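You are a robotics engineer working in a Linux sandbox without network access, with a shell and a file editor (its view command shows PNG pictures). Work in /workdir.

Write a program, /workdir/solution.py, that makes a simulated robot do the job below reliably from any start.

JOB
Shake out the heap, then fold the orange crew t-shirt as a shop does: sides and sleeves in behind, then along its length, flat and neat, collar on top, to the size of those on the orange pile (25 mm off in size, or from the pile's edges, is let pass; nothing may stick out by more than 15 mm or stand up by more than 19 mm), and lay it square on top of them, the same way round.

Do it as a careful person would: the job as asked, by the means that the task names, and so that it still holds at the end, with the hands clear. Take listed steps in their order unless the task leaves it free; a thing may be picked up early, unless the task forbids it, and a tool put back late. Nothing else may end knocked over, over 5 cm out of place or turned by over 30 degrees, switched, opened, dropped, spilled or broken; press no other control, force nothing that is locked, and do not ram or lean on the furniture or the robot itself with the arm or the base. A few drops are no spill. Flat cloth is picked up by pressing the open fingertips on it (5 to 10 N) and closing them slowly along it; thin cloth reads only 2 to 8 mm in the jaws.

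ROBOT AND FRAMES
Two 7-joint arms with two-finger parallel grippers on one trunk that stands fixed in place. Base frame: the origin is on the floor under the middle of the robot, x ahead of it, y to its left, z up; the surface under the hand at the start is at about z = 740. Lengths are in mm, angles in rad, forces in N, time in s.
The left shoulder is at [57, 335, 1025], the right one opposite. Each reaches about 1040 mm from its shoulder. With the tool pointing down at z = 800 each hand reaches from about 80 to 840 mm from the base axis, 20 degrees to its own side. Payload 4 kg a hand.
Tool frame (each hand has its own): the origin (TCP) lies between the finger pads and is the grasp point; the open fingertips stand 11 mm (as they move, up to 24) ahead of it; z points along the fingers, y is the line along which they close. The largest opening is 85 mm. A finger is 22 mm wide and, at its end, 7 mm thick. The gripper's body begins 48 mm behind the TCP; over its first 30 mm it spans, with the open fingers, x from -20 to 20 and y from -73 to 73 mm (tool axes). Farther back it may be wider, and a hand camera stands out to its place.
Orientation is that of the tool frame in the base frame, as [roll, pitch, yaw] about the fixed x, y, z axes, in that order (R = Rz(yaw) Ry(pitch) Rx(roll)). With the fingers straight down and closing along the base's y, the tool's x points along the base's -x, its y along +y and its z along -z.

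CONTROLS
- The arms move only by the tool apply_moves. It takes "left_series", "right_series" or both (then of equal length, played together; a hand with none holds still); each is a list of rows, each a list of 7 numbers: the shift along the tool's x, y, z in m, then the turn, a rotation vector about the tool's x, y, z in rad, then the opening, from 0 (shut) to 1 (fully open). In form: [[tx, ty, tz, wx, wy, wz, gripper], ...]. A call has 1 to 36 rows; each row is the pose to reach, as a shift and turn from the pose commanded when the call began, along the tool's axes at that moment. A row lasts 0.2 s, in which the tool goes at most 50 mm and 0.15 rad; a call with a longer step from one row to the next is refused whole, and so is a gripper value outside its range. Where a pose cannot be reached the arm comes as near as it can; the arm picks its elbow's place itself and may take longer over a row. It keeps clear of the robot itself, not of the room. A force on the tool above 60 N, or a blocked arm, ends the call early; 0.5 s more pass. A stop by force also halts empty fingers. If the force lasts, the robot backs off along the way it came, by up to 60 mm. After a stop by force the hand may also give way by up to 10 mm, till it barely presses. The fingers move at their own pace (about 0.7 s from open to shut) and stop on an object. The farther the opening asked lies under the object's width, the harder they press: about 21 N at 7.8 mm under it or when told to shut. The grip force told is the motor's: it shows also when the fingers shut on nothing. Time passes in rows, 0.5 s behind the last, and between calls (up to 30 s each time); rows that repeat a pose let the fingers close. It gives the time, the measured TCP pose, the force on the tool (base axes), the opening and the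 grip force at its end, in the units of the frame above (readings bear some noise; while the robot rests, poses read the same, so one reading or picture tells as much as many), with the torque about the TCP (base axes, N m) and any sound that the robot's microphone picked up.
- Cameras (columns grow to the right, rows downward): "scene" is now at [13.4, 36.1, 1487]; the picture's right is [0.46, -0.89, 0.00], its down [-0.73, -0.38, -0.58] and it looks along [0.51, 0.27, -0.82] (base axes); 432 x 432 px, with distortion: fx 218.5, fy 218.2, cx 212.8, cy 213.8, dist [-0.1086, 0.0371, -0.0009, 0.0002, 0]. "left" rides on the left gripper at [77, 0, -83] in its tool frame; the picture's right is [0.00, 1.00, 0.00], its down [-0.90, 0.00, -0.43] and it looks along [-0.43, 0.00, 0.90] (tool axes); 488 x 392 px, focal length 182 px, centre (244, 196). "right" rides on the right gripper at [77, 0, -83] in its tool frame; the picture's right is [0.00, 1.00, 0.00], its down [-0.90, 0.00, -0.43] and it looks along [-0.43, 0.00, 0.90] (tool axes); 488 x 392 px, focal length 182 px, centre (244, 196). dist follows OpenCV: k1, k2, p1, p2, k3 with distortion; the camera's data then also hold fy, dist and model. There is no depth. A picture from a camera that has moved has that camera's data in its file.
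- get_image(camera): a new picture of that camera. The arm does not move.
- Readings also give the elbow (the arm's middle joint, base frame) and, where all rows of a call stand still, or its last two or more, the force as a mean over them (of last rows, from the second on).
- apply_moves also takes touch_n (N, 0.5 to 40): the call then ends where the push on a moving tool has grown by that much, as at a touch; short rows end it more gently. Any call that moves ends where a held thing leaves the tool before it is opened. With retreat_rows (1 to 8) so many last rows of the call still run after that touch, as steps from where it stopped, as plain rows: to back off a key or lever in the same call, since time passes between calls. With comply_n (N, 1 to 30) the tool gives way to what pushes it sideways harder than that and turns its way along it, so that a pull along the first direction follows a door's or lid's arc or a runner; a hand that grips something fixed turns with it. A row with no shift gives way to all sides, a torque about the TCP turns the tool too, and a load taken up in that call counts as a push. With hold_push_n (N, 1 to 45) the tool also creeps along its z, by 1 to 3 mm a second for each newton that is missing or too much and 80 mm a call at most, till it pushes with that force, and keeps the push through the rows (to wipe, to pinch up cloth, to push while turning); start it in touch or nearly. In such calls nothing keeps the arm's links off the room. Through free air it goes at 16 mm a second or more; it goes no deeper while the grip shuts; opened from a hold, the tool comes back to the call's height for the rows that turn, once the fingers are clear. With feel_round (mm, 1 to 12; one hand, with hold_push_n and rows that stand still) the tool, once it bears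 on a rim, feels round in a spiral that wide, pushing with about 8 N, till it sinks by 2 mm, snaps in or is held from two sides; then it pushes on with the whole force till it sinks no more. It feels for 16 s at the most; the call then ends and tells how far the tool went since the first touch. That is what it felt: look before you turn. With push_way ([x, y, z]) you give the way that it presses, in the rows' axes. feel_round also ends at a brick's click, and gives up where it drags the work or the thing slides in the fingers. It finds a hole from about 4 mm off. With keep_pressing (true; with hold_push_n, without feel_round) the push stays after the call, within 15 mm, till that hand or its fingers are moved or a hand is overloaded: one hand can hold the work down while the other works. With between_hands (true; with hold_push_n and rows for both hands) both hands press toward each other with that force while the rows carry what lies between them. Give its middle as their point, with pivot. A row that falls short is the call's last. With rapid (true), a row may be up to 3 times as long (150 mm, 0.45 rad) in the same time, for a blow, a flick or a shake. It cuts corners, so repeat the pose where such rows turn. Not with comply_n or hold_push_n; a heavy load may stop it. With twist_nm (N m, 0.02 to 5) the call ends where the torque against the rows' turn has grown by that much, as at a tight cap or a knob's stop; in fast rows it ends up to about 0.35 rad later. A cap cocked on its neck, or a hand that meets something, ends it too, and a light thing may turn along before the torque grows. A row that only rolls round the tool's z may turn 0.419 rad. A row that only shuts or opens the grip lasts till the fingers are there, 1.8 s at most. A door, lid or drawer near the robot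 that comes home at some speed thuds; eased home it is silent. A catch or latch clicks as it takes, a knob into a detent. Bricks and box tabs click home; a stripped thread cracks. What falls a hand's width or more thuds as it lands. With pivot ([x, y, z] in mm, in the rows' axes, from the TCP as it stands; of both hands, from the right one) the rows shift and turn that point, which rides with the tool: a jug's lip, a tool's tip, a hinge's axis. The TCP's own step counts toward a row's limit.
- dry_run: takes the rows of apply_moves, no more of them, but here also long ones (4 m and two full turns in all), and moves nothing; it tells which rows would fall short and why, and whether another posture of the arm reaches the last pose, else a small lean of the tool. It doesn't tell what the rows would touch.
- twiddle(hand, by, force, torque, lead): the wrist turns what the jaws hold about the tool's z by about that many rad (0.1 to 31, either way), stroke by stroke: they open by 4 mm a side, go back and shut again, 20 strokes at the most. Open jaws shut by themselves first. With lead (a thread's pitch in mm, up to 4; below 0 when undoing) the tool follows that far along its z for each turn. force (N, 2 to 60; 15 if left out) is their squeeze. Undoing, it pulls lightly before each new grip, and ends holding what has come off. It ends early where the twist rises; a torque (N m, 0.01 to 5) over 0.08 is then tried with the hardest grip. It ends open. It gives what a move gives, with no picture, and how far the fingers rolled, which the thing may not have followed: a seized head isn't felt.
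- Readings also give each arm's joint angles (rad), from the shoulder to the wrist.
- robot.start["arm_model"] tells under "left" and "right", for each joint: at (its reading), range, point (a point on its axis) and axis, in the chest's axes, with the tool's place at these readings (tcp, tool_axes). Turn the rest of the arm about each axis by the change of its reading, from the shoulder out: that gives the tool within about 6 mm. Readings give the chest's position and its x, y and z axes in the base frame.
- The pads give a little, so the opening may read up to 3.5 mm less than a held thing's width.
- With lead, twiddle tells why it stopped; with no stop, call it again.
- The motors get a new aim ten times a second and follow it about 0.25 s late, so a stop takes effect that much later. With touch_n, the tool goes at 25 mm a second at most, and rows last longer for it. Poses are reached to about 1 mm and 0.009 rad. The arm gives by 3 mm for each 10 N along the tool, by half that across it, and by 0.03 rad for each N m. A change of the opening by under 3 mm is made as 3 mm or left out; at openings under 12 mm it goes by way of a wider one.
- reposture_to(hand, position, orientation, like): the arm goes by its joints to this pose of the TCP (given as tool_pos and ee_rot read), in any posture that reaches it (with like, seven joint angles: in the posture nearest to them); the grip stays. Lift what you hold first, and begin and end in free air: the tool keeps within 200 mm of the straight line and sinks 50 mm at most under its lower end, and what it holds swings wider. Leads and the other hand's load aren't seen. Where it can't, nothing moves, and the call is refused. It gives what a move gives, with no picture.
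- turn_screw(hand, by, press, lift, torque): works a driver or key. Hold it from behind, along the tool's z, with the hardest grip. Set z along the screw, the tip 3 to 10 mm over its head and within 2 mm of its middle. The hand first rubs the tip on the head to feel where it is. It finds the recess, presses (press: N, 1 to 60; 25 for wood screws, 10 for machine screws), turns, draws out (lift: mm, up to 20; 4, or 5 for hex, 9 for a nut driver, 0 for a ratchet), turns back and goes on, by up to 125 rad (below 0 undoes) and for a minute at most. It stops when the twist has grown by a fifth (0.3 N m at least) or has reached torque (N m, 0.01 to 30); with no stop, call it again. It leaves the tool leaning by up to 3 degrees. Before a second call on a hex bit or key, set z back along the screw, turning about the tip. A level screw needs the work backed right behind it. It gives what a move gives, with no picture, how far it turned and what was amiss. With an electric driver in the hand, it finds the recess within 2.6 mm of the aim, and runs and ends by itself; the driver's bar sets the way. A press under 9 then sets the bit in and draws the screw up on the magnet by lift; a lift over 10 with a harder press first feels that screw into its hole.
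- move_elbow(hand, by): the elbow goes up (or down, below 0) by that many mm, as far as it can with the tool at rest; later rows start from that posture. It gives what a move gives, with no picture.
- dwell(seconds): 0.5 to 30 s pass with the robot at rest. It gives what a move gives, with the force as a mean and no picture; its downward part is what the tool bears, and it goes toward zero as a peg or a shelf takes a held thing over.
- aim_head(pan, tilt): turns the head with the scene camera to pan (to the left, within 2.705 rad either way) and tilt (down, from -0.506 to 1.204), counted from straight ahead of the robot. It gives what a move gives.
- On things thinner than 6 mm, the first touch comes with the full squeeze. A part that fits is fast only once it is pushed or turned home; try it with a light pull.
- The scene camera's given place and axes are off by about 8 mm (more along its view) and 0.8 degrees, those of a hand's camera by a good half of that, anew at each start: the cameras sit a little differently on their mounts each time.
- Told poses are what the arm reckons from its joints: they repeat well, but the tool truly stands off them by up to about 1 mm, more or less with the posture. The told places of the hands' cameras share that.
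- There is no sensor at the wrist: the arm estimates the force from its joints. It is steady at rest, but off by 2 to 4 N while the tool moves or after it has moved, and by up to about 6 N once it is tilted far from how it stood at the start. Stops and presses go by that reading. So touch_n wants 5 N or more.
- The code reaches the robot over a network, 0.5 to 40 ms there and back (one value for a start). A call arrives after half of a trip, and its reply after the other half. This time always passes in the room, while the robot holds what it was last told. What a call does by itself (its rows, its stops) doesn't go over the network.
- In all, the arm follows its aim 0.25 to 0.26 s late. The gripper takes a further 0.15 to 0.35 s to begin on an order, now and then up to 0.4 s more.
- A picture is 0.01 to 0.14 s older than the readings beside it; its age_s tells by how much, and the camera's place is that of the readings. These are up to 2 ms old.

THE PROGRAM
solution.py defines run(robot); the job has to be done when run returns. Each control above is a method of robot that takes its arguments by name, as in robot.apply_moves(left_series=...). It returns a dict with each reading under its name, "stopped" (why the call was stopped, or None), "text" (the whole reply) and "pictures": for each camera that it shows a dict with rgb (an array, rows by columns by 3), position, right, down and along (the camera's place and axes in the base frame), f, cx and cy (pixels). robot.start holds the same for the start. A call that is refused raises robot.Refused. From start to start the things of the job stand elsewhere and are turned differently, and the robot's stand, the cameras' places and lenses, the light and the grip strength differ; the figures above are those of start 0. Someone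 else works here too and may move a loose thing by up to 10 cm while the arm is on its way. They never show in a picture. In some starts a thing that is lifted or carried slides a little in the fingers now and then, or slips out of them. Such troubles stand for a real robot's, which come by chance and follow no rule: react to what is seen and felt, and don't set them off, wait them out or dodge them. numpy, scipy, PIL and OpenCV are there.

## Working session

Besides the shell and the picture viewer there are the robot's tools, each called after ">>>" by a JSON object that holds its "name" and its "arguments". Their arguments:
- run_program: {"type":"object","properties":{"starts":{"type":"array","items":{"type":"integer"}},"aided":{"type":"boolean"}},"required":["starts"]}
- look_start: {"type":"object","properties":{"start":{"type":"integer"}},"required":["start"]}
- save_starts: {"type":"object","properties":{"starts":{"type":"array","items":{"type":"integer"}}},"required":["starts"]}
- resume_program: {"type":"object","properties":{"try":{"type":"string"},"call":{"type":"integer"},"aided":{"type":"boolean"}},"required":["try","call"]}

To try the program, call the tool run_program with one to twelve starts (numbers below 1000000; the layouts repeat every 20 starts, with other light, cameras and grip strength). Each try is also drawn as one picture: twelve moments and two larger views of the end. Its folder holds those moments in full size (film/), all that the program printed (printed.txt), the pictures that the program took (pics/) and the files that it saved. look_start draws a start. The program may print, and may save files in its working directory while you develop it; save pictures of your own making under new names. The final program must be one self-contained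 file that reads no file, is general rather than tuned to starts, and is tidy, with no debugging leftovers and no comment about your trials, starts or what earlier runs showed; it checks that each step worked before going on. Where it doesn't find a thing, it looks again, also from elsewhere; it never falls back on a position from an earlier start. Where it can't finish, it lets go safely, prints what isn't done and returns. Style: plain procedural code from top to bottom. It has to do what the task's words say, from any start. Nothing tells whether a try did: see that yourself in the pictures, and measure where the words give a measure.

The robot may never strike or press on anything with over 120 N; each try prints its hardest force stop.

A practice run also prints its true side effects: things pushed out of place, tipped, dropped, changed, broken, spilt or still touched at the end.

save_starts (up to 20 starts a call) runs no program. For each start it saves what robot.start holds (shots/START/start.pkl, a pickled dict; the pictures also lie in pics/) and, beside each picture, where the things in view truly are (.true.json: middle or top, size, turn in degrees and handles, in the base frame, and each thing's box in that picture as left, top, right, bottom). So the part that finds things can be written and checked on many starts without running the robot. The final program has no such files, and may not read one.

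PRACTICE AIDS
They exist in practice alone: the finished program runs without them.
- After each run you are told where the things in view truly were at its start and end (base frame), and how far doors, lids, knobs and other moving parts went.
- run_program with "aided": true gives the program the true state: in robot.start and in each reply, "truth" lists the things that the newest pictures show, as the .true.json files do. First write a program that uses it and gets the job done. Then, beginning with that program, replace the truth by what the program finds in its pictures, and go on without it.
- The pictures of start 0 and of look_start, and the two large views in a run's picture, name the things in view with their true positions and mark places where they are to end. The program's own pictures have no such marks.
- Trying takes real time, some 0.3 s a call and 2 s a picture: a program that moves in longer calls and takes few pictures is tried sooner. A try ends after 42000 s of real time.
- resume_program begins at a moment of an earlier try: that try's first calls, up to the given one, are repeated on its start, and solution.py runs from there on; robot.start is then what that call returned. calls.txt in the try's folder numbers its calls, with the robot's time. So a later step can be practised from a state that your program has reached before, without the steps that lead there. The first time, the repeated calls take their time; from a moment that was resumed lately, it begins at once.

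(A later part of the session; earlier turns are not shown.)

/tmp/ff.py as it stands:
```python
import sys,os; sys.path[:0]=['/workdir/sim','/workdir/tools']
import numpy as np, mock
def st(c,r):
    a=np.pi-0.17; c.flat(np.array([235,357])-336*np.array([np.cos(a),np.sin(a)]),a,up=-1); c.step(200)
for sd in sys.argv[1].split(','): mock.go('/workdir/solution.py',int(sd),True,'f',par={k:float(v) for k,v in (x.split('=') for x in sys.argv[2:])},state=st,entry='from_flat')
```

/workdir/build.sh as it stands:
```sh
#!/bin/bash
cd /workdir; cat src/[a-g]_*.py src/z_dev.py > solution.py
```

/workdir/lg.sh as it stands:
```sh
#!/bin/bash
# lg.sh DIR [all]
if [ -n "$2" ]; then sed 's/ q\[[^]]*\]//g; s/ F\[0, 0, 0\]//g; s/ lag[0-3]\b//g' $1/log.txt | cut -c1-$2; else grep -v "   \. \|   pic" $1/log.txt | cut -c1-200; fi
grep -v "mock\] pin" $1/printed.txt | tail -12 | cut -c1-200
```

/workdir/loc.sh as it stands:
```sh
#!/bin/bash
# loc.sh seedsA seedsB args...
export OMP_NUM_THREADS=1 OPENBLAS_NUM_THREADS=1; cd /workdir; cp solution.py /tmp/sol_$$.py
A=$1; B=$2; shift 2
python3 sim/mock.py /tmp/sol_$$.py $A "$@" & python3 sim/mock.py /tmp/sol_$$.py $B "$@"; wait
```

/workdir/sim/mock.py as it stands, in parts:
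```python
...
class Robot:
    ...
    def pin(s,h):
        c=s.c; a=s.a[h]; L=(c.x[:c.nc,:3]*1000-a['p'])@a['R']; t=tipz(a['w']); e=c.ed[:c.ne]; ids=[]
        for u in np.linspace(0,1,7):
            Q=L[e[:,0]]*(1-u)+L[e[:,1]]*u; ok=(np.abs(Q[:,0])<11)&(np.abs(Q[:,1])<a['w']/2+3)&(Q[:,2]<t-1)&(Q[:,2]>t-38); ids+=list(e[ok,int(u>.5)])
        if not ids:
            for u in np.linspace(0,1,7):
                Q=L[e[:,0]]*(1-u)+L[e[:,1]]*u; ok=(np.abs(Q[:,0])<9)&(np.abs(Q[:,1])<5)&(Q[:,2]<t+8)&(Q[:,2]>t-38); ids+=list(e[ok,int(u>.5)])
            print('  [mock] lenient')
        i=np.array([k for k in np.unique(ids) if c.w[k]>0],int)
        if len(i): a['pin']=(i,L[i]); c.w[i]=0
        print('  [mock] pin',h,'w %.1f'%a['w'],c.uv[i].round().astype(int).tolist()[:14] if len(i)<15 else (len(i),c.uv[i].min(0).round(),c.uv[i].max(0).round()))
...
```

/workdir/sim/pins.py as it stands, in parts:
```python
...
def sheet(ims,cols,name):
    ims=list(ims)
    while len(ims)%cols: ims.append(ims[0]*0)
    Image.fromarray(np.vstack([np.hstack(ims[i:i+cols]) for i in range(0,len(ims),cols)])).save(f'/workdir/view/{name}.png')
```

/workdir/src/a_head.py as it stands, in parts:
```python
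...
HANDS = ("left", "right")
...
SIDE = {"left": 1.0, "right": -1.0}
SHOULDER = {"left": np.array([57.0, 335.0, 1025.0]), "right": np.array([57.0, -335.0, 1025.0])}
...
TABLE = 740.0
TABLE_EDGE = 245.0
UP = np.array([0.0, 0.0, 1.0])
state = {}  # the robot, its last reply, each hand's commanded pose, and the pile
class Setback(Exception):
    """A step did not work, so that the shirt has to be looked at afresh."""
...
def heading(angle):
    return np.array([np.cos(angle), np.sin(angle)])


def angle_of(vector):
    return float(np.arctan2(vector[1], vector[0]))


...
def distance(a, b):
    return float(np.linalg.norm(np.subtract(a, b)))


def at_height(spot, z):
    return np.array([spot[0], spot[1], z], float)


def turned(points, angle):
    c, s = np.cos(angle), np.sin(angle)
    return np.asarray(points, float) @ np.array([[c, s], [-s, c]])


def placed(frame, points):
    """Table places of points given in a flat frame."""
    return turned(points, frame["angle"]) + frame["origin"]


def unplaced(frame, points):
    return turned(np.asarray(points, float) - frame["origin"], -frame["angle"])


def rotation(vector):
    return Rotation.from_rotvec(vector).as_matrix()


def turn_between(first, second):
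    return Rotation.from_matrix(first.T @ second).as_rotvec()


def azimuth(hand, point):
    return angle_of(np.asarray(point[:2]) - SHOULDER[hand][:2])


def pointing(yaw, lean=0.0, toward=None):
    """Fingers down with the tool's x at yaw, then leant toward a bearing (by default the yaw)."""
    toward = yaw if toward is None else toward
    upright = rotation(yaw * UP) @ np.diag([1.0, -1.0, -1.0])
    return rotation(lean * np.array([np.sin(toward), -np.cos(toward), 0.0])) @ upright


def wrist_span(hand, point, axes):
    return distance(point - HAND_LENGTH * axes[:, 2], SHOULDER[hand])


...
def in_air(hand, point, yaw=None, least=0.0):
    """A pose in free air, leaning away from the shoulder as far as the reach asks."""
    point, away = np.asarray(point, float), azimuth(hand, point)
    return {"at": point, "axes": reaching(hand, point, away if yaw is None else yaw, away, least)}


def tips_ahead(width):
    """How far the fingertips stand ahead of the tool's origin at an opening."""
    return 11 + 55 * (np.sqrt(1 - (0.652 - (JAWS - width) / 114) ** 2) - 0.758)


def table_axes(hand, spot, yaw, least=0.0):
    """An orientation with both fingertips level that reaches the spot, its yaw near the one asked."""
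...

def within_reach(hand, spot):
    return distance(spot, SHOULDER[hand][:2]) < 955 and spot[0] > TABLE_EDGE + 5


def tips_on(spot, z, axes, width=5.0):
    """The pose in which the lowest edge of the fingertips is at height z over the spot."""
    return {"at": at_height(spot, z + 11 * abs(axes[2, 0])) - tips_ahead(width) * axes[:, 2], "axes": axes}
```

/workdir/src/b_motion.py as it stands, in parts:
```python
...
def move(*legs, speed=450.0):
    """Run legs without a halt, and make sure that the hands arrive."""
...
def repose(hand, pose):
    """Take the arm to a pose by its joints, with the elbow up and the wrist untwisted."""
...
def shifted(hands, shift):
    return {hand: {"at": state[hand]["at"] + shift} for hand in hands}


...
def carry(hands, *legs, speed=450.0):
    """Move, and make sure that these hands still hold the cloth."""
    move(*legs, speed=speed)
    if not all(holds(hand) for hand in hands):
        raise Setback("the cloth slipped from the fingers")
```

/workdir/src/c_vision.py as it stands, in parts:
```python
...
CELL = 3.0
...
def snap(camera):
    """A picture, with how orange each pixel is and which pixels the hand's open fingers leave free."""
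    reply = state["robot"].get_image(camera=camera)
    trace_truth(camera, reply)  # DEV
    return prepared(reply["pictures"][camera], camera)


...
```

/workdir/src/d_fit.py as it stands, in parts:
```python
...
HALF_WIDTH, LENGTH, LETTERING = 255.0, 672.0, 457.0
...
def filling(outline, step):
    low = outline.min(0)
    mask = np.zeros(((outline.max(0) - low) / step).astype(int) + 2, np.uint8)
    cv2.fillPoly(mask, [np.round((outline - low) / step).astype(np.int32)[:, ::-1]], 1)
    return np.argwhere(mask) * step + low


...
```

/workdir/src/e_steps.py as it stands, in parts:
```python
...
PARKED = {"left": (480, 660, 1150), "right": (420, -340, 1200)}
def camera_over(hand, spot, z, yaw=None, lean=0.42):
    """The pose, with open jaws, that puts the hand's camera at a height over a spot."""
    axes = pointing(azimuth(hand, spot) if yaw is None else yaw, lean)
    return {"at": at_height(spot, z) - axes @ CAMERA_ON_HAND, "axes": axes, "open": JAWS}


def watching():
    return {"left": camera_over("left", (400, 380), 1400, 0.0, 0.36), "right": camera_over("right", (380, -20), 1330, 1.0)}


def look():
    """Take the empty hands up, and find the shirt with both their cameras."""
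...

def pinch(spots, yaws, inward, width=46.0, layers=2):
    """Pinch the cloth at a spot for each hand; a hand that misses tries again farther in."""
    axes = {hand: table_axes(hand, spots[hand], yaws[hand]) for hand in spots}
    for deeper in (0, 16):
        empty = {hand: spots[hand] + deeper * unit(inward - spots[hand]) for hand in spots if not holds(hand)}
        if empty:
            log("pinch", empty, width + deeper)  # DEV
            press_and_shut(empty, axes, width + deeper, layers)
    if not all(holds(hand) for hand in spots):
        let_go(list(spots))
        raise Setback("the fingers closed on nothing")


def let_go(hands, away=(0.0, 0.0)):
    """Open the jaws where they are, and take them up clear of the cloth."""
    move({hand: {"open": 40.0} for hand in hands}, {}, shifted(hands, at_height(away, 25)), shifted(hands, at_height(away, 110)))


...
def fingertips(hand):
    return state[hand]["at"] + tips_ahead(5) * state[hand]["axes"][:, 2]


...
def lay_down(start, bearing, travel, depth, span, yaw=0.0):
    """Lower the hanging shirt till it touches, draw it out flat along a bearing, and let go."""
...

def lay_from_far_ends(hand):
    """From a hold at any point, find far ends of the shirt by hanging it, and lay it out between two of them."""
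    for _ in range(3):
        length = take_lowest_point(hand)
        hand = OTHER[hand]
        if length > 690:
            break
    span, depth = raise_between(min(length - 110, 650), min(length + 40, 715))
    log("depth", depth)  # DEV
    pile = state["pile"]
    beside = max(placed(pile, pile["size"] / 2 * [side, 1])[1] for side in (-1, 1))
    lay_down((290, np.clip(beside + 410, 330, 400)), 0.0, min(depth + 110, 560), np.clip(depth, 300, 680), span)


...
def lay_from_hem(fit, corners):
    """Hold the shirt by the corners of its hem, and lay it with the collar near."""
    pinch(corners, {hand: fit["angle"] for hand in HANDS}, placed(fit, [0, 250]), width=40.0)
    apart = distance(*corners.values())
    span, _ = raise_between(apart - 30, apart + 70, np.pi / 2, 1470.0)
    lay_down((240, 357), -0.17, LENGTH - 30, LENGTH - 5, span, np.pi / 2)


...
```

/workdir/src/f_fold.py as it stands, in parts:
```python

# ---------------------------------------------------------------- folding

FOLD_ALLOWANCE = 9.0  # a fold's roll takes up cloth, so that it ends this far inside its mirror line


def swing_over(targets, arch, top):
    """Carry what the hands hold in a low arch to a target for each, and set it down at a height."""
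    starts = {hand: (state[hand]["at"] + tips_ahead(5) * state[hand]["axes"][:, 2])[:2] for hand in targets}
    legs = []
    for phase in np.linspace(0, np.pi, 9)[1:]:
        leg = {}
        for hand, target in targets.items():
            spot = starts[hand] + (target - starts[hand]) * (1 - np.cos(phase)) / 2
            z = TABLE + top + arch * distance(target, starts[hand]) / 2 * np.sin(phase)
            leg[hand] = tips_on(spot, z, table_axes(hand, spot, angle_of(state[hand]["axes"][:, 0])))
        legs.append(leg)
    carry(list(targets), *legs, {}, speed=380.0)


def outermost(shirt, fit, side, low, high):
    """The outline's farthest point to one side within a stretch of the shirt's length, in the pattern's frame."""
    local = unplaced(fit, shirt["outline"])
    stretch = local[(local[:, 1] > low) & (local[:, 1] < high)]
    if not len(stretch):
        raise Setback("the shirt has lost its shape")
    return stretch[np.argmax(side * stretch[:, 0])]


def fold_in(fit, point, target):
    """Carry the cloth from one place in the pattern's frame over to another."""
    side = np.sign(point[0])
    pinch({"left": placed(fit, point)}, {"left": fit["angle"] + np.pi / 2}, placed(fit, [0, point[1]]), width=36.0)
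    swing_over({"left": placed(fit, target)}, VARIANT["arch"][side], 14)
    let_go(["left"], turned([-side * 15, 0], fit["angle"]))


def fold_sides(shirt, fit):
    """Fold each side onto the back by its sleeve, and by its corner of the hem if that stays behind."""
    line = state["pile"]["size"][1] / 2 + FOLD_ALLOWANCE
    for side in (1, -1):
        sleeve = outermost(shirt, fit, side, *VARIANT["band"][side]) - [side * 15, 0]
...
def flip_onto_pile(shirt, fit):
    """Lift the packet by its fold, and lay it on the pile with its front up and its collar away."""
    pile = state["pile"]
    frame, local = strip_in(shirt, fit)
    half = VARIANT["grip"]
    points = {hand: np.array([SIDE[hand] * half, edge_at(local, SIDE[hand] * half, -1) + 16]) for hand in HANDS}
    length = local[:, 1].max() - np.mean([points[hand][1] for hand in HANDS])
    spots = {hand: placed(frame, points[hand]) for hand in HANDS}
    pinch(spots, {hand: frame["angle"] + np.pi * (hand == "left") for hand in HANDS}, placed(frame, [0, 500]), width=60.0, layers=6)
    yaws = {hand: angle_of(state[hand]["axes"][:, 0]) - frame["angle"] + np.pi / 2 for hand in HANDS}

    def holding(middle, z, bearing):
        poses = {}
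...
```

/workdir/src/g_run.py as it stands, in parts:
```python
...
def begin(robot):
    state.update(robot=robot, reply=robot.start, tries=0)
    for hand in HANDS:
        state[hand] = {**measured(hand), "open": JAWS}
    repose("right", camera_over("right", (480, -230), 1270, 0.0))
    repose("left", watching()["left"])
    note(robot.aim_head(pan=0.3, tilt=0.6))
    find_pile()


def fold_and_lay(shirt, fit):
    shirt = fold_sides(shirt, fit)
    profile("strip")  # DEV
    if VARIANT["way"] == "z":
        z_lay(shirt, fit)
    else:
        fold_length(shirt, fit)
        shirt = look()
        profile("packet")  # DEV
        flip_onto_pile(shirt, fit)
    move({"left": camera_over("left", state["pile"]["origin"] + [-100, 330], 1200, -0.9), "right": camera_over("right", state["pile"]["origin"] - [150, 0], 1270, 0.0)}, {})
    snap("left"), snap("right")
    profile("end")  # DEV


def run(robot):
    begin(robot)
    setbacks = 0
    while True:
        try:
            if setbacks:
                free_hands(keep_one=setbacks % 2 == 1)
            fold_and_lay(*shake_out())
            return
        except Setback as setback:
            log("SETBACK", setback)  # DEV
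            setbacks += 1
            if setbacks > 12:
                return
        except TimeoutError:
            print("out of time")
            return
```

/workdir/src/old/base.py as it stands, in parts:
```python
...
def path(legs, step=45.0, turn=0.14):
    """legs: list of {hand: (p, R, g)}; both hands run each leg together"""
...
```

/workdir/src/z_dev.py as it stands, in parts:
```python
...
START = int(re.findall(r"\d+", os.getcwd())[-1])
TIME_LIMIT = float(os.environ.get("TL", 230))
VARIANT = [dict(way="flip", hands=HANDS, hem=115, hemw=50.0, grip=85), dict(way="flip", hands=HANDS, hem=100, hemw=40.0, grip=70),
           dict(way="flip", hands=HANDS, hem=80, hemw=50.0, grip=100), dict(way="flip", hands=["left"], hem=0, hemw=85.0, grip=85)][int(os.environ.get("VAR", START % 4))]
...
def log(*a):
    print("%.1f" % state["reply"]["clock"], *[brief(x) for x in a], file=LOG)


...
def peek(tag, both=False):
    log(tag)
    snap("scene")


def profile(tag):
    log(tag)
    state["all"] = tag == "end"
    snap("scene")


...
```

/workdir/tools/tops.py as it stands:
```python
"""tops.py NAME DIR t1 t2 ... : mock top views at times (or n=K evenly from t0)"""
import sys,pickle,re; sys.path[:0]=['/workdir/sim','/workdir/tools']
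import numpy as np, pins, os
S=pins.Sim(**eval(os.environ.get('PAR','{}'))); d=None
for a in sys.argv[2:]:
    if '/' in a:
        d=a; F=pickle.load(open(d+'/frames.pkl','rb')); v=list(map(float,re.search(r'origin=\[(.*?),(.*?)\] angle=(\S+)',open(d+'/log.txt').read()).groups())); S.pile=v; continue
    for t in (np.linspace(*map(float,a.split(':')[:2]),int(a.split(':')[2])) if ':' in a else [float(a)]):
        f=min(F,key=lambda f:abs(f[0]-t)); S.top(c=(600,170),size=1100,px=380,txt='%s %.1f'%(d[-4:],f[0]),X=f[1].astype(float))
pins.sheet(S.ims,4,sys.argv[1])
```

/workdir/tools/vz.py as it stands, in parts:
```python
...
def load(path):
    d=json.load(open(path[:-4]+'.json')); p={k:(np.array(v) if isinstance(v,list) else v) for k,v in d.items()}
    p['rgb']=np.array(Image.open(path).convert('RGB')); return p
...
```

```bash
cd /workdir; python3 - <<'E'
def sub(f,a,b,n=1):
    s=open(f).read(); assert a in s,(f,a); open(f,'w').write(s.replace(a,b,n))
sub('src/a_head.py','''def within_reach(hand, spot):
    return distance(spot, SHOULDER[hand][:2]) < 955 and spot[0] > TABLE_EDGE + 5
''','''def within_reach(hand, spots, reach=975.0):
    spots = np.asarray(spots)
    return (np.linalg.norm(spots - SHOULDER[hand][:2], axis=-1) < reach) & (spots[..., 0] > TABLE_EDGE + 5)
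''')
sub('src/e_steps.py','''def pinch(spots, yaws, inward, width=46.0, layers=2):''','''def pinch(spots, yaws, inward, width=46.0, layers=2, lean=0.0):''')
sub('src/e_steps.py','table_axes(hand, spots[hand], yaws[hand]) for','table_axes(hand, spots[hand], yaws[hand], lean) for')
sub('src/e_steps.py','''def let_go(hands, away=(0.0, 0.0)):
    """Open the jaws where they are, and take them up clear of the cloth."""
    move({hand: {"open": 40.0} for hand in hands}, {}, shifted(hands, at_height(away, 25)), shifted(hands, at_height(away, 110)))
''','''def let_go(hands, away=(0.0, 0.0), width=40.0):
    """Open the jaws where they are, and take them up clear of the cloth."""
    move({hand: {"open": width} for hand in hands}, {}, shifted(hands, at_height(away, 20)), shifted(hands, at_height(away, 110)))
''')
sub('src/e_steps.py','''    pile = state["pile"]
    beside = max(placed(pile, pile["size"] / 2 * [side, 1])[1] for side in (-1, 1))
    lay_down((290, np.clip(beside + 410, 330, 400))''','''    lay_down((290, np.clip(beside_pile() + 410, 330, 400))''')
sub('src/e_steps.py','def lay_from_far_ends','''def beside_pile():
    """How far the pile reaches to the left."""
    pile = state["pile"]
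    return max(placed(pile, pile["size"] / 2 * [side, 1])[1] for side in (-1, 1))


def lay_from_far_ends''')
sub('src/e_steps.py','lay_down((240, 357), -0.17, LENGTH - 30','lay_down((255, np.clip(beside_pile() + 385, 270, 350)), -0.08, LENGTH - 30')
sub('src/e_steps.py','camera_over("right", (380, -20), 1330, 1.0)','camera_over("right", (400, 60), 1300, 1.0)')
sub('src/g_run.py','''    repose("right", camera_over("right", (480, -230), 1270, 0.0))
    repose("left", watching()["left"])
''','''    unwound = {hand: azimuth(hand, state[hand]["at"]) - SIDE[hand] * robot.start[hand + "_joint angles"][6] / 2 for hand in HANDS}
    move({hand: {"at": state[hand]["at"] + 60 * UP, "axes": pointing(unwound[hand])} for hand in HANDS},
         {"left": camera_over("left", (560, 480), 1250), "right": camera_over("right", (480, -230), 1270, 0.0)}, speed=650.0)
''')
open('src/f_fold.py','w').write('''

# ---------------------------------------------------------------- folding

FOLD_ALLOWANCE = 11.0  # a fold's roll takes up cloth, so that it ends this far inside its mirror line


def swing_over(targets, arch, top, axes=None):
    """Carry what the hands hold in a low arch to a target for each, and set it down at a height."""
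    starts = {hand: fingertips(hand)[:2] for hand in targets}
    first = {hand: state[hand]["axes"] for hand in targets}
    last = {hand: first[hand] if wrist_span(hand, at_height(targets[hand], TABLE + 20), first[hand]) < 690
            else table_axes(hand, targets[hand], azimuth(hand, targets[hand])) for hand in targets}
    last.update(axes or {})
    legs = []
    for phase in np.linspace(0, np.pi, 11)[1:]:
        share = (1 - np.cos(phase)) / 2
        legs.append({hand: tips_on(starts[hand] + share * (targets[hand] - starts[hand]),
                                   TABLE + top + arch * distance(targets[hand], starts[hand]) / 2 * np.sin(phase),
                                   first[hand] @ rotation(share * turn_between(first[hand], last[hand]))) for hand in targets})
    carry(list(targets), *legs, {}, speed=350.0)


def best_spot(shirt, frame, hand, direction, margin, reach=1005.0):
    """The place that the hand reaches, a margin inside the outline, that lies farthest in a direction of the frame."""
    places = filling(shirt["outline"], CELL)
    places = places[(cKDTree(shirt["outline"]).query(places)[0] > margin) & within_reach(hand, places, reach)]
    if not len(places):
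        raise Setback("the shirt is out of reach")
    local = unplaced(frame, places)
    return local[np.argmax(local @ direction)]


def fold_side(shirt, fit, side):
    """Fold one side onto the back, with one hand at its sleeve and the other at its corner of the hem."""
    line = side * (state["pile"]["size"][1] / 2 + FOLD_ALLOWANCE)
    near, far = ("right", "left") if side > 0 else ("left", "right")
    points = {near: best_spot(shirt, fit, near, [side, 0.5], 22), far: best_spot(shirt, fit, far, [side, -1], 22)}
    log("side", side, points)  # DEV
    if any(side * (point[0] - line) < 30 for point in points.values()):
        raise Setback("a side does not lie out for folding")
    spots = {hand: placed(fit, points[hand]) for hand in HANDS}
    pinch(spots, {near: 1.3 if side > 0 else -0.9, far: azimuth(far, spots[far])}, placed(fit, [0, 300]), width=VARIANT["sidew"], lean=0.6)
    swing_over({hand: placed(fit, [2 * line - points[hand][0], points[hand][1]]) for hand in HANDS}, VARIANT["arch"], 14)
    peek("side down")  # DEV
    let_go(HANDS, turned([-side * 22, 0], fit["angle"]), 30.0)


def strip_in(shirt, fit):
    """The pattern's frame, set square on the folded shirt, and the outline in it."""
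    local = unplaced(fit, shirt["outline"])
    low, high = local[:, 1].min(), local[:, 1].max()
    body = local[(local[:, 1] > low + 40) & (local[:, 1] < high - 70)]
    if min(np.sum(side * body[:, 0] > 0) for side in (-1, 1)) < 20:
        raise Setback("the shirt has lost its shape")
    sides = np.array([np.polyfit(*body[side * body[:, 0] > 0].T[::-1], 1) for side in (-1, 1)])
    log("strip", [[np.polyval(line, v) for v in (low, high)] for line in sides], low, high)  # DEV
    middle = sides.mean(0)
    frame = {"origin": placed(fit, [middle[1], 0]), "angle": fit["angle"] - middle[0]}
    return frame, unplaced(frame, shirt["outline"])


def edge_at(local, across, sense):
    """How far up (sense 1) or down (-1) the outline reaches at a place across."""
    near = local[np.abs(local[:, 0] - across) < 12, 1]
    if not len(near):
        raise Setback("the shirt has lost its shape")
    return sense * np.max(sense * near)


def fold_length(shirt, fit):
    """Fold the hem up over the back, so that the packet is as long as those on the pile."""
    frame, local = strip_in(shirt, fit)
    crease = local[:, 1].max() - state["pile"]["size"][0] - FOLD_ALLOWANCE - 6
    half, bearing = VARIANT["hem"], frame["angle"] - np.pi / 2
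    points = {hand: np.array([SIDE[hand] * half, edge_at(local, SIDE[hand] * half, -1) + 20]) for hand in HANDS}
    pinch({hand: placed(frame, points[hand]) for hand in HANDS}, {hand: bearing - SIDE[hand] * 0.4 for hand in HANDS},
          placed(frame, [0, 300]), width=VARIANT["hemw"], layers=4)
    swing_over({hand: placed(frame, [points[hand][0], 2 * crease - points[hand][1]]) for hand in HANDS}, 0.8, 32,
               {"left": pointing(bearing - 0.5, 0.1), "right": pointing(bearing + 0.7, 0.4)})
    peek("length down")  # DEV
    let_go(HANDS, turned([0, 20], frame["angle"]), 36.0)


def holding(middle, z, bearing, half, yaws):
    """Both hands with their fingertips to either side of a point, across a bearing."""
    poses = {}
    for hand in HANDS:
        tips = at_height(middle + SIDE[hand] * half * heading(bearing + np.pi / 2), z)
        axes = in_air(hand, tips, bearing + yaws[hand], 0.25)["axes"]
        poses[hand] = {"at": tips - tips_ahead(5) * axes[:, 2], "axes": axes}
    return poses


def flip_onto_pile(shirt, fit):
    """Lift the packet by its fold, and lay it on the pile with its front up and its collar away."""
    pile = state["pile"]
    frame, local = strip_in(shirt, fit)
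    half, across = VARIANT["grip"], VARIANT["across"]
    points = {hand: np.array([SIDE[hand] * half, edge_at(local, SIDE[hand] * half, -1) + (18 if across else 24)]) for hand in HANDS}
    length = local[:, 1].max() - np.mean([points[hand][1] for hand in HANDS])
    spots = {hand: placed(frame, points[hand]) for hand in HANDS}
    start, bearing = np.mean(list(spots.values()), axis=0), frame["angle"] - np.pi / 2
    pinch(spots, {hand: bearing - SIDE[hand] * (1.5 if across else 0.1) for hand in HANDS}, placed(frame, [0, 500]),
          width=64.0 if across else 50.0, layers=7, lean=0.2)
    yaws = {hand: angle_of(state[hand]["axes"][:, 0]) - bearing for hand in HANDS}
    clear = pile["top"] + length + 35
    rising = [holding(start - 0.8 * length * (1 - np.cos(phase)) * heading(bearing), TABLE + 25 + length * np.sin(phase), bearing, half, yaws)
              for phase in (0.4, 0.8, 1.2, 1.57)]
    far, near = pile["size"][0] / 2, -pile["size"][0] / 2 + 18
    carry(HANDS, *rising, holding(start - 0.6 * length * heading(bearing), clear, bearing, half, yaws),
          holding(placed(pile, [far, 0]), clear, pile["angle"], half, yaws), {"rows": 3}, speed=300.0)
    peek("over pile")  # DEV
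    course = [(far, length - 5), (far - 70, length - 35), (far - 0.52 * length, 0.56 * length), (near + 70, 95), (near, 22)]
    carry(HANDS, *[holding(placed(pile, [along, 0]), pile["top"] + height, pile["angle"], half, yaws) for along, height in course], {}, speed=220.0)
    peek("on pile")  # DEV
    let_go(HANDS, -12 * heading(pile["angle"]), 50.0)


def z_lay(shirt, fit):
    pile = state["pile"]
    frame, local = strip_in(shirt, fit)
    half = VARIANT["grip"]
    points = {hand: np.array([SIDE[hand] * half, edge_at(local, SIDE[hand] * half, 1) - 45]) for hand in HANDS}
    length = np.mean([points[hand][1] for hand in HANDS]) - np.percentile(local[:, 1], 4)
    beyond = local[:, 1].max() - np.mean([points[hand][1] for hand in HANDS])
    spots = {hand: placed(frame, points[hand]) for hand in HANDS}
    for hand in HANDS:
        spots[hand][0] = max(spots[hand][0], TABLE_EDGE + 12)
    pinch(spots, {hand: frame["angle"] + np.pi / 2 for hand in HANDS}, placed(frame, [0, 500]), width=50.0, layers=4)
    yaws = {hand: 0.0 for hand in HANDS}
    start, bearing = np.mean(list(spots.values()), axis=0), frame["angle"] - np.pi / 2
    L = pile["size"][0]
    upper = L - beyond
    lower = length - upper - 25
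    hem = -L / 2 + lower + 15
    clear = pile["top"] + length + 30
    carry(HANDS, holding(start + 100 * heading(bearing), 950, bearing, half, yaws), holding(start + 330 * heading(bearing), 1300, bearing, half, yaws), holding(start + 350 * heading(bearing) + [0, -100], clear, bearing, half, yaws),
          holding(placed(pile, [hem, 0]), clear, pile["angle"], half, yaws), {"rows": 4}, speed=300.0)
    peek("over pile")  # DEV
    course = [(hem, length - 5), (hem - 70, length - 35), (-L / 2 - 25, upper + 35), (-L / 2, upper + 10)]
    course += [(-L / 2 + upper * np.sin(t), 25 + 0.9 * upper * np.cos(t)) for t in (0.4, 0.8, 1.2, 1.57)]
    carry(HANDS, *[holding(placed(pile, [along, 0]), pile["top"] + height, pile["angle"], half, yaws) for along, height in course], {}, speed=220.0)
    peek("on pile")  # DEV
    let_go(HANDS, 22 * heading(pile["angle"]))
''')
s=open('src/g_run.py').read()
a=s.index('def fold_and_lay'); b=s.index('def run(')
s=s[:a]+'''def fold_and_lay(shirt, fit):
    state["folding"] = True  # DEV
    for side in (1, -1):
        fold_side(shirt, fit, side)
        shirt = look()
    profile("strip")  # DEV
    if VARIANT["way"] == "z":
        z_lay(shirt, fit)
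    else:
        fold_length(shirt, fit)
        shirt = look()
        profile("packet")  # DEV
        flip_onto_pile(shirt, fit)
    finale()  # DEV


'''+s[b:]
s=s.replace("            if setbacks > 12:","            if setbacks > 12 or state.get('folding'):")
open('src/g_run.py','w').write(s)
s=open('src/z_dev.py').read()
a=s.index('VARIANT = '); b=s.index('LOG = ')
s=s[:a]+'''VARIANT = [dict(way="flip", hem=105, hemw=50.0, grip=85, across=1), dict(way="flip", hem=70, hemw=44.0, grip=100, across=0),
           dict(way="z", grip=112), dict(way="flip", hem=85, hemw=60.0, grip=100, across=1)][int(os.environ.get("VAR", START % 4))]
VARIANT.update(arch=(0.6, 0.8, 0.45)[START % 3], sidew=(32.0, 40.0)[START // 4 % 2])
'''+s[b:]+'''

def finale():
    pile = state["pile"]
    def views():
        move({"left": camera_over("left", pile["origin"] + [-100, 330], 1200, -0.9), "right": camera_over("right", pile["origin"] - [120, 0], 1270, 0.0)}, {}, speed=650.0)
        state["all"] = True
        snap("left"), snap("right"), snap("scene")
    views()
    move({"left": camera_over("left", pile["origin"] + [0, 400], 900, -1.5, 1.3)}, {}, speed=650.0)
    snap("left")
    log("pat")
    legs = [{"left": in_air("left", PARKED["left"])}]
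    for across in (-95, 0, 95):
        spot = placed(pile, [-pile["size"][0] / 2 + 22, across])
        axes = pointing(pile["angle"])
        legs += [{"right": {**tips_on(spot, pile["top"] + 90, axes, 50.0), "open": 50.0}}, {"right": tips_on(spot, pile["top"] + 8, axes, 50.0), "speed": 200.0}, {"rows": 3}]
        move(*legs, speed=650.0)
        legs = [shifted(["right"], 90 * UP)]
    move(*legs)
    views()
'''
open('src/z_dev.py','w').write(s)
E
sed -i 's/a=np.pi-0.17; c.flat(np.array(\[235,357\])/a=np.pi-0.08; c.flat(np.array([250,335])/' /tmp/ff.py; cp /tmp/ff.py tools/ff.py
./build.sh; export OMP_NUM_THREADS=1; python3 /tmp/ff.py 0,1 & python3 /tmp/ff.py 2,3; wait; for i in 0 1 2 3; do ./lg.sh local/f_$i | grep -v "repose\|lenient"; done
```

```text
4.9 pile {origin=[587,-196] angle=-0.03 size=[364,280] top=779}
6.4 FIT {score=2185 origin=[927,283] angle=1.49 ink=0.00 face=None area=348 neck=0.88 sh=[0.95,0.96] sl=[0.91,0.93] side=[0.94,0.92] hem=[0.94,0.92]}
6.4 side 1 {right=[277,533] left=[226,27]}
6.4 pinch {left=[918,511] right=[417,601]} 32
10.2 pinch {left=[905,502]} 48
15.7 side down
19.0 side -1 {left=[-328,495] right=[-228,27]}
19.0 pinch {left=[408,-5.00] right=[882,58]} 32
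22.6 pinch {left=[417,8] right=[871,69]} 48
    fold_and_lay(shirt, fit)
    ~~~~~~~~~~~~^^^^^^^^^^^^
  File "/workdir/solution.py", line 916, in fold_and_lay
    fold_side(shirt, fit, side)
    ~~~~~~~~~^^^^^^^^^^^^^^^^^^
  File "/workdir/solution.py", line 758, in fold_side
    pinch(spots, {near: 1.3 if side > 0 else -0.9, far: azimuth(far, spots[far])}, placed(fit, [0, 300]), width=VARIANT["sidew"], lean=0.6)
    ~~~~~^^^^^^^^^^^^^^^^^^^^^^^^^^^^^^^^^^^^^^^^^^^^^^^^^^^^^^^^^^^^^^^^^^^^^^^^^^^^^^^^^^^^^^^^^^^^^^^^^^^^^^^^^^^^^^^^^^^^^^^^^^^^^^^^^^
  File "/workdir/solution.py", line 517, in pinch
    raise Setback("the fingers closed on nothing")
sol.Setback: the fingers closed on nothing
END t=27 active=16 real=38 maxF=18 {'arms': (64, 8.0), 'mast': (93, 8.0), 'table': (31, 8.6), 'wall': (122, 8.8), 'self': (128, 24.6)}
4.9 pile {origin=[664,-253] angle=0.23 size=[363,281] top=779}
6.4 FIT {score=2208 origin=[921,282] angle=1.49 ink=0.00 face=None area=348 neck=0.88 sh=[0.96,0.96] sl=[0.94,0.95] side=[0.92,0.91] hem=[0.93,0.90]}
6.4 side 1 {right=[282,530] left=[228,27]}
6.4 pinch {left=[912,511] right=[414,604]} 32
10.2 pinch {left=[899,502] right=[423,591]} 48
    fold_and_lay(shirt, fit)
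    ~~~~~~~~~~~~^^^^^^^^^^^^
  File "/workdir/solution.py", line 916, in fold_and_lay
    fold_side(shirt, fit, side)
    ~~~~~~~~~^^^^^^^^^^^^^^^^^^
  File "/workdir/solution.py", line 758, in fold_side
    pinch(spots, {near: 1.3 if side > 0 else -0.9, far: azimuth(far, spots[far])}, placed(fit, [0, 300]), width=VARIANT["sidew"], lean=0.6)
    ~~~~~^^^^^^^^^^^^^^^^^^^^^^^^^^^^^^^^^^^^^^^^^^^^^^^^^^^^^^^^^^^^^^^^^^^^^^^^^^^^^^^^^^^^^^^^^^^^^^^^^^^^^^^^^^^^^^^^^^^^^^^^^^^^^^^^^^
  File "/workdir/solution.py", line 517, in pinch
    raise Setback("the fingers closed on nothing")
sol.Setback: the fingers closed on nothing
END t=15 active=7 real=15 maxF=17 {'arms': (39, 14.8), 'mast': (93, 8.0), 'table': (30, 11.4), 'wall': (128, 8.6), 'self': (178, 0.2)}
5.8 pile {origin=[653,-303] angle=0.26 size=[364,282] top=779}
7.3 FIT {score=2202 origin=[925,283] angle=1.49 ink=0.00 face=None area=348 neck=0.87 sh=[0.93,0.97] sl=[0.93,0.94] side=[0.94,0.92] hem=[0.92,0.94]}
7.3 side 1 {right=[278,535] left=[227,25]}
7.3 pinch {left=[918,511] right=[414,604]} 32
11.1 pinch {right=[423,591]} 48
16.6 side down
19.9 side -1 {left=[-330,494] right=[-228,27]}
19.9 pinch {left=[405,-5.00] right=[879,58]} 32
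26.1 side down
32.0 strip
32.0 strip [[-151,-131],[148,163]] -10 666
32.0 pinch {left=[333,459] right=[299,237]} 50
41.3 over pile
46.8 on pile
51.2 pat
END t=62 active=41 real=97 maxF=19 {'arms': (60, 8.8), 'mast': (67, 33.0), 'table': (30, 12.4), 'wall': (122, 9.6), 'self': (100, 24.6)}
5.8 pile {origin=[612,-312] angle=0.00 size=[359,280] top=779}
7.3 FIT {score=1896 origin=[907,277] angle=1.49 ink=0.00 face=None area=339 neck=0.80 sh=[0.62,0.88] sl=[0.87,0.89] side=[0.80,0.78] hem=[0.62,0.67]}
7.3 side 1 {right=[286,524] left=[223,34]}
7.3 pinch {left=[891,502] right=[408,604]} 32
11.0 pinch {left=[878,493] right=[417,591]} 48
    fold_and_lay(shirt, fit)
    ~~~~~~~~~~~~^^^^^^^^^^^^
  File "/workdir/solution.py", line 916, in fold_and_lay
    fold_side(shirt, fit, side)
    ~~~~~~~~~^^^^^^^^^^^^^^^^^^
  File "/workdir/solution.py", line 758, in fold_side
    pinch(spots, {near: 1.3 if side > 0 else -0.9, far: azimuth(far, spots[far])}, placed(fit, [0, 300]), width=VARIANT["sidew"], lean=0.6)
    ~~~~~^^^^^^^^^^^^^^^^^^^^^^^^^^^^^^^^^^^^^^^^^^^^^^^^^^^^^^^^^^^^^^^^^^^^^^^^^^^^^^^^^^^^^^^^^^^^^^^^^^^^^^^^^^^^^^^^^^^^^^^^^^^^^^^^^^
  File "/workdir/solution.py", line 517, in pinch
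    raise Setback("the fingers closed on nothing")
sol.Setback: the fingers closed on nothing
END t=16 active=7 real=15 maxF=18 {'arms': (45, 15.4), 'mast': (89, 8.8), 'table': (30, 12.2), 'wall': (148, 9.6), 'self': (215, 5.8)}
```

```bash
cd /workdir; python3 - <<'E'
def sub(f,a,b,n=1):
    s=open(f).read(); assert a in s,(f,a); open(f,'w').write(s.replace(a,b,n))
s=open('sim/mock.py').read()
a=s.index("        if not ids:\n"); b=s.index("        i=np.array([k for k in np.unique(ids)")
s=s[:a]+'''        T=a['p']+a['R']@[-11*np.sign(a['R'][2,0])*min(1,abs(a['R'][2,0])*3),0,t]; X=c.x[:c.nc,:3]*1000; d=np.linalg.norm((X-T)*[1,1,.4],axis=1)
        for sd in(1,-1):
            m=np.where(c.uv[:,2]*sd>=0,d,99)
            if m.min()<21: ids+=list(np.where(m<max(m.min()+3,14))[0])
'''+s[b:]
open('sim/mock.py','w').write(s)
sub('src/z_dev.py','sidew=(32.0, 40.0)','sidew=(36.0, 44.0)')
E
./build.sh; export OMP_NUM_THREADS=1; python3 /tmp/ff.py 0,1 & python3 /tmp/ff.py 2,3; wait; for i in 0 1 2 3; do ./lg.sh local/f_$i | grep -v "repose\|lenient"; done
```

```text
4.9 pile {origin=[587,-196] angle=-0.03 size=[364,280] top=779}
6.4 FIT {score=2185 origin=[927,283] angle=1.49 ink=0.00 face=None area=348 neck=0.88 sh=[0.95,0.96] sl=[0.91,0.93] side=[0.94,0.92] hem=[0.94,0.92]}
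6.4 side 1 {right=[277,533] left=[226,27]}
6.4 pinch {left=[918,511] right=[417,601]} 36
12.9 side down
16.2 side -1 {left=[-328,495] right=[-228,27]}
16.2 pinch {left=[408,-5.00] right=[882,58]} 36
22.5 side down
28.3 strip
28.3 strip [[-139,-126],[126,133]] -12 662
28.3 pinch {left=[921,383] right=[910,173]} 50
36.6 length down
39.5 packet
39.5 strip [[-146,-156],[140,137]] 311 650
39.5 pinch {left=[601,391] right=[585,222]} 64
48.7 over pile
52.2 on pile
57.7 pat
END t=69 active=50 real=125 maxF=22 {'arms': (64, 8.0), 'mast': (-6, 37.8), 'table': (31, 8.6), 'wall': (118, 30.4), 'self': (109, 21.0)}
4.9 pile {origin=[664,-253] angle=0.23 size=[363,281] top=779}
6.4 FIT {score=2208 origin=[921,282] angle=1.49 ink=0.00 face=None area=348 neck=0.88 sh=[0.96,0.96] sl=[0.94,0.95] side=[0.92,0.91] hem=[0.93,0.90]}
6.4 side 1 {right=[282,530] left=[228,27]}
6.4 pinch {left=[912,511] right=[414,604]} 36
12.9 side down
16.2 side -1 {left=[-329,496] right=[-224,28]}
16.2 pinch {left=[402,-8.00] right=[876,61]} 36
22.5 side down
28.3 strip
28.3 strip [[-147,-117],[133,140]] -5.61 662
28.3 pinch {left=[906,347] right=[889,208]} 44
36.2 length down
38.9 packet
38.9 strip [[-142,-128],[128,178]] 309 662
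38.9 pinch {left=[596,403] right=[563,205]} 50
48.2 over pile
51.7 on pile
56.2 pat
END t=67 active=49 real=116 maxF=24 {'arms': (27, 35.8), 'mast': (7, 37.6), 'table': (31, 8.6), 'wall': (128, 8.8), 'self': (117, 21.0)}
5.8 pile {origin=[653,-303] angle=0.26 size=[364,282] top=779}
7.3 FIT {score=2202 origin=[925,283] angle=1.49 ink=0.00 face=None area=348 neck=0.87 sh=[0.93,0.97] sl=[0.93,0.94] side=[0.94,0.92] hem=[0.92,0.94]}
7.3 side 1 {right=[278,535] left=[227,25]}
7.3 pinch {left=[918,511] right=[414,604]} 36
13.8 side down
17.1 side -1 {left=[-327,494] right=[-228,27]}
17.1 pinch {left=[405,-2.00] right=[879,58]} 36
23.3 side down
29.2 strip
29.2 strip [[-135,-143],[132,138]] -8 660
29.2 pinch {left=[331,442] right=[311,219]} 50
38.3 over pile
43.8 on pile
48.2 pat
END t=59 active=42 real=99 maxF=19 {'arms': (60, 8.8), 'mast': (78, 30.2), 'table': (31, 9.6), 'wall': (122, 9.4), 'self': (99, 21.8)}
5.8 pile {origin=[612,-312] angle=0.00 size=[359,280] top=779}
7.3 FIT {score=1896 origin=[907,277] angle=1.49 ink=0.00 face=None area=339 neck=0.80 sh=[0.62,0.88] sl=[0.87,0.89] side=[0.80,0.78] hem=[0.62,0.67]}
7.3 side 1 {right=[286,524] left=[223,34]}
7.3 pinch {left=[891,502] right=[408,604]} 36
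13.7 side down
16.9 side -1 {left=[-325,493] right=[-223,35]}
16.9 pinch {left=[390,-8.00] right=[855,58]} 36
23.1 side down
28.9 strip
28.9 strip [[-143,-109],[129,135]] -5.73 661
28.9 pinch {left=[881,359] right=[881,188]} 60
37.2 length down
40.0 packet
40.0 strip [[-124,-155],[128,205]] 338 682
40.0 pinch {left=[561,409] right=[533,210]} 64
49.6 over pile
53.1 on pile
58.6 pat
END t=70 active=50 real=121 maxF=23 {'arms': (63, 8.8), 'mast': (-20, 38.4), 'table': (31, 9.6), 'wall': (148, 9.4), 'self': (96, 21.6)}
```

```bash
cd /workdir; python3 tools/tops.py tp local/f_0 16 28 39 57 local/f_1 16 28 39 56 local/f_2 17 29 44 48 local/f_3 17 29 40 58 && echo ok; (TL=110 ./loc.sh 0 1 aided=1 > /tmp/loc.out 2>&1 &)
```

```text
ok
```

View /workdir/view/tp.png

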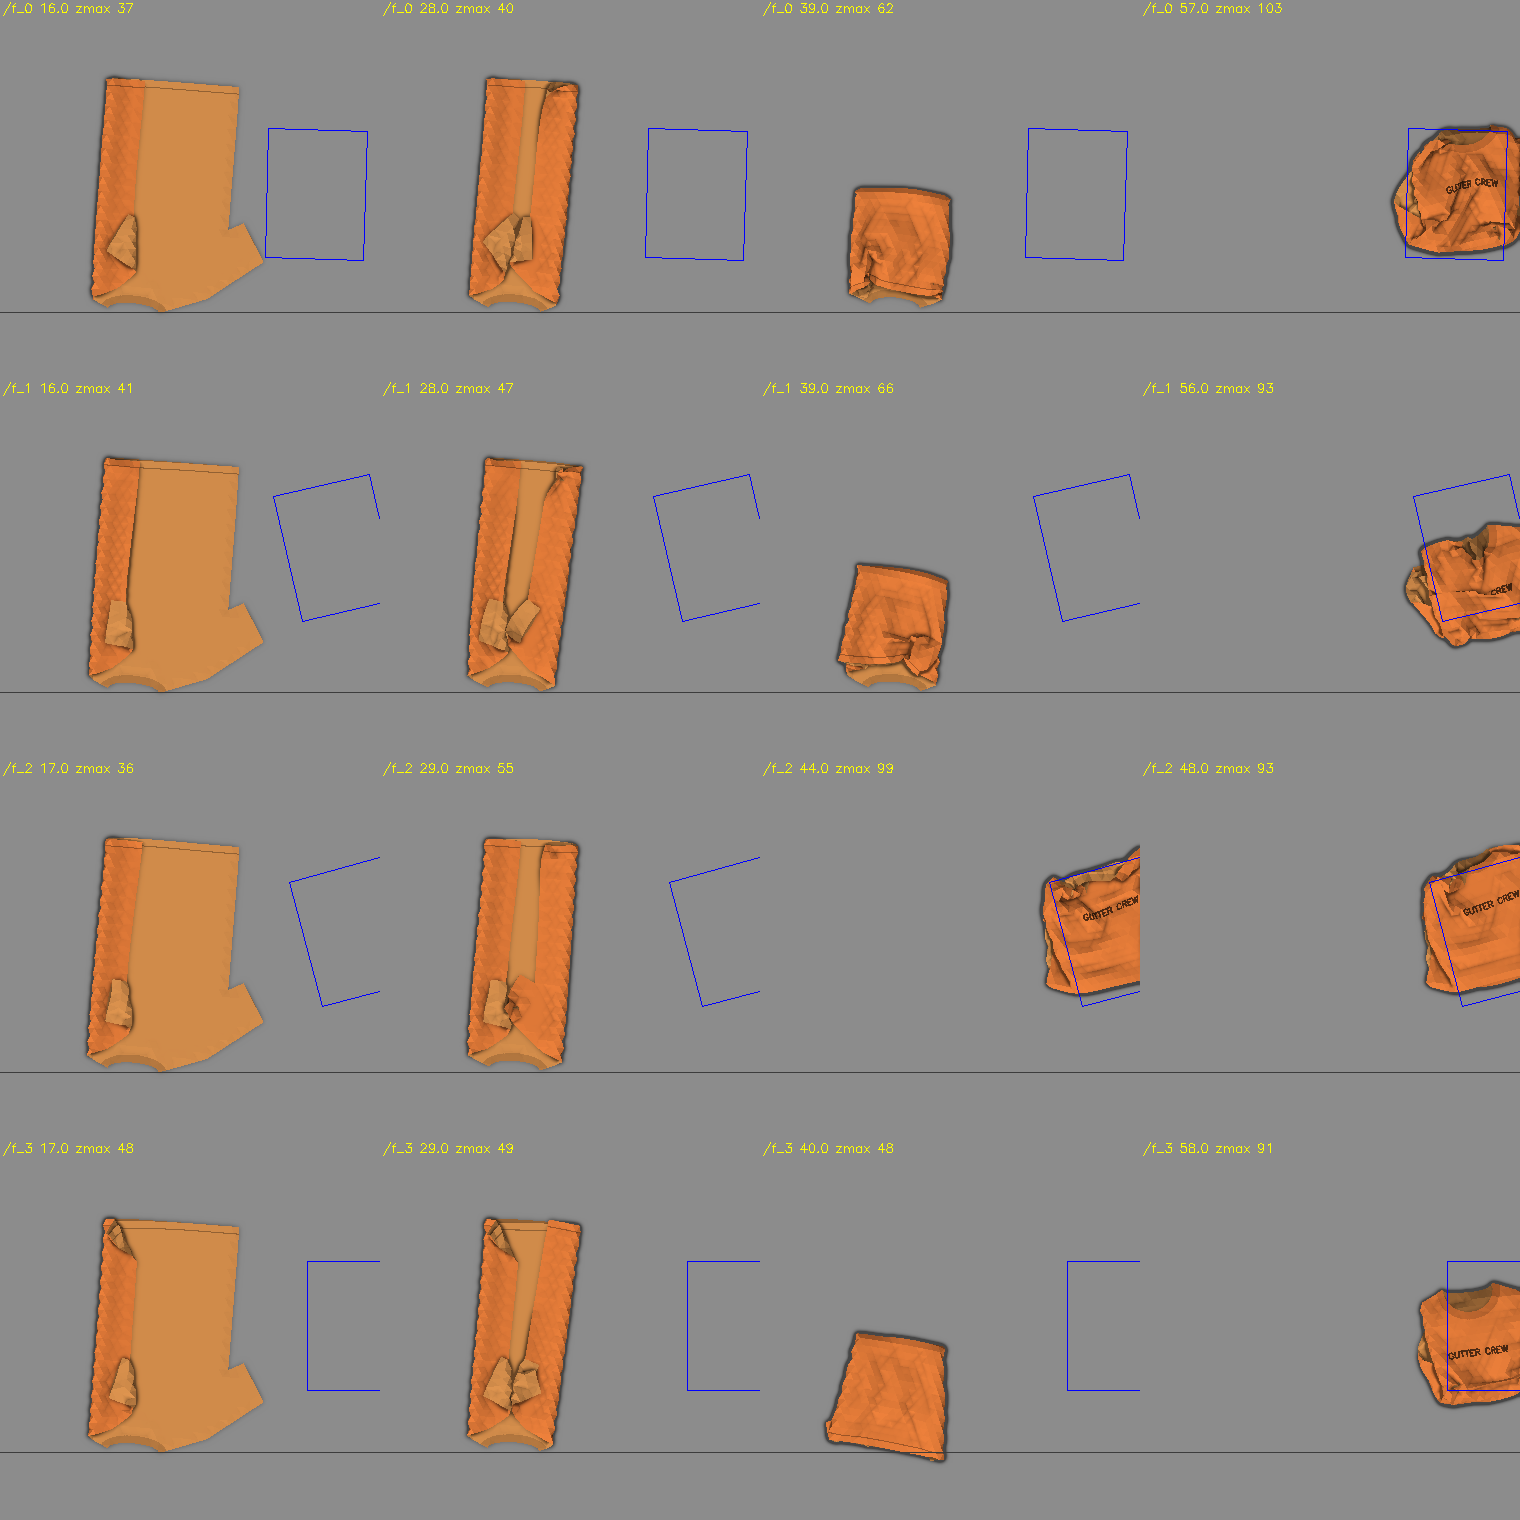

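```bash
cd /workdir; cat > tools/sides.py <<'E'
"""sides.py NAME DIR t0:t1:n ... : mock views from the right side and from the robot"""
import sys,pickle; sys.path[:0]=['/workdir/sim','/workdir/tools']
import numpy as np, pins, os
S=pins.Sim(**eval(os.environ.get('PAR','{}'))); rows=[]
for a in sys.argv[2:]:
    if '/' in a: F=pickle.load(open(a+'/frames.pkl','rb')); continue
    ts=np.linspace(*map(float,a.split(':')[:2]),int(a.split(':')[2]))
    for o in ((0,-1500,350),(-1500,0,350)):
        for t in ts:
            f=min(F,key=lambda f:abs(f[0]-t)); S.c.x[:S.c.nc,:3]=f[1]/1000; c=f[1].mean(0); S.side(c+o,c,f=620,px=230,txt='%.1f'%f[0])
pins.sheet(S.ims,len(ts),sys.argv[1])
E
python3 tools/sides.py sd local/f_0 43:52:8 local/f_3 44:53:8; grep "mock\] pin" local/f_0/printed.txt | tail -4 | cut -c1-300
```

```text
  [mock] pin left w 3.0 [[-182, 0, 1], [-158, 0, 1], [-134, 0, 1], [-109, 0, 1], [-168, 21, 1], [-158, 0, -1], [-134, 0, -1], [-109, 0, -1], [-168, 21, -1]]
  [mock] pin right w 3.0 [[109, 0, 1], [158, 0, 1], [182, 0, 1], [168, 21, 1], [192, 21, 1], [109, 0, -1], [182, 0, -1], [192, 21, -1]]
  [mock] pin left w 2.2 [[-72, 270, 1], [-108, 291, 1], [-84, 291, 1], [-96, 312, 1], [-84, 333, 1], [-72, 270, -1], [-108, 291, -1], [-84, 291, -1], [-216, 312, -1], [-96, 312, -1]]
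  [mock] pin right w 2.2 [[84, 249, 1], [72, 270, 1], [96, 270, 1], [84, 291, 1], [108, 291, 1], [84, 333, 1], [108, 333, 1], [96, 270, -1], [108, 291, -1], [96, 312, -1], [168, 312, -1], [180, 333, -1]]
```

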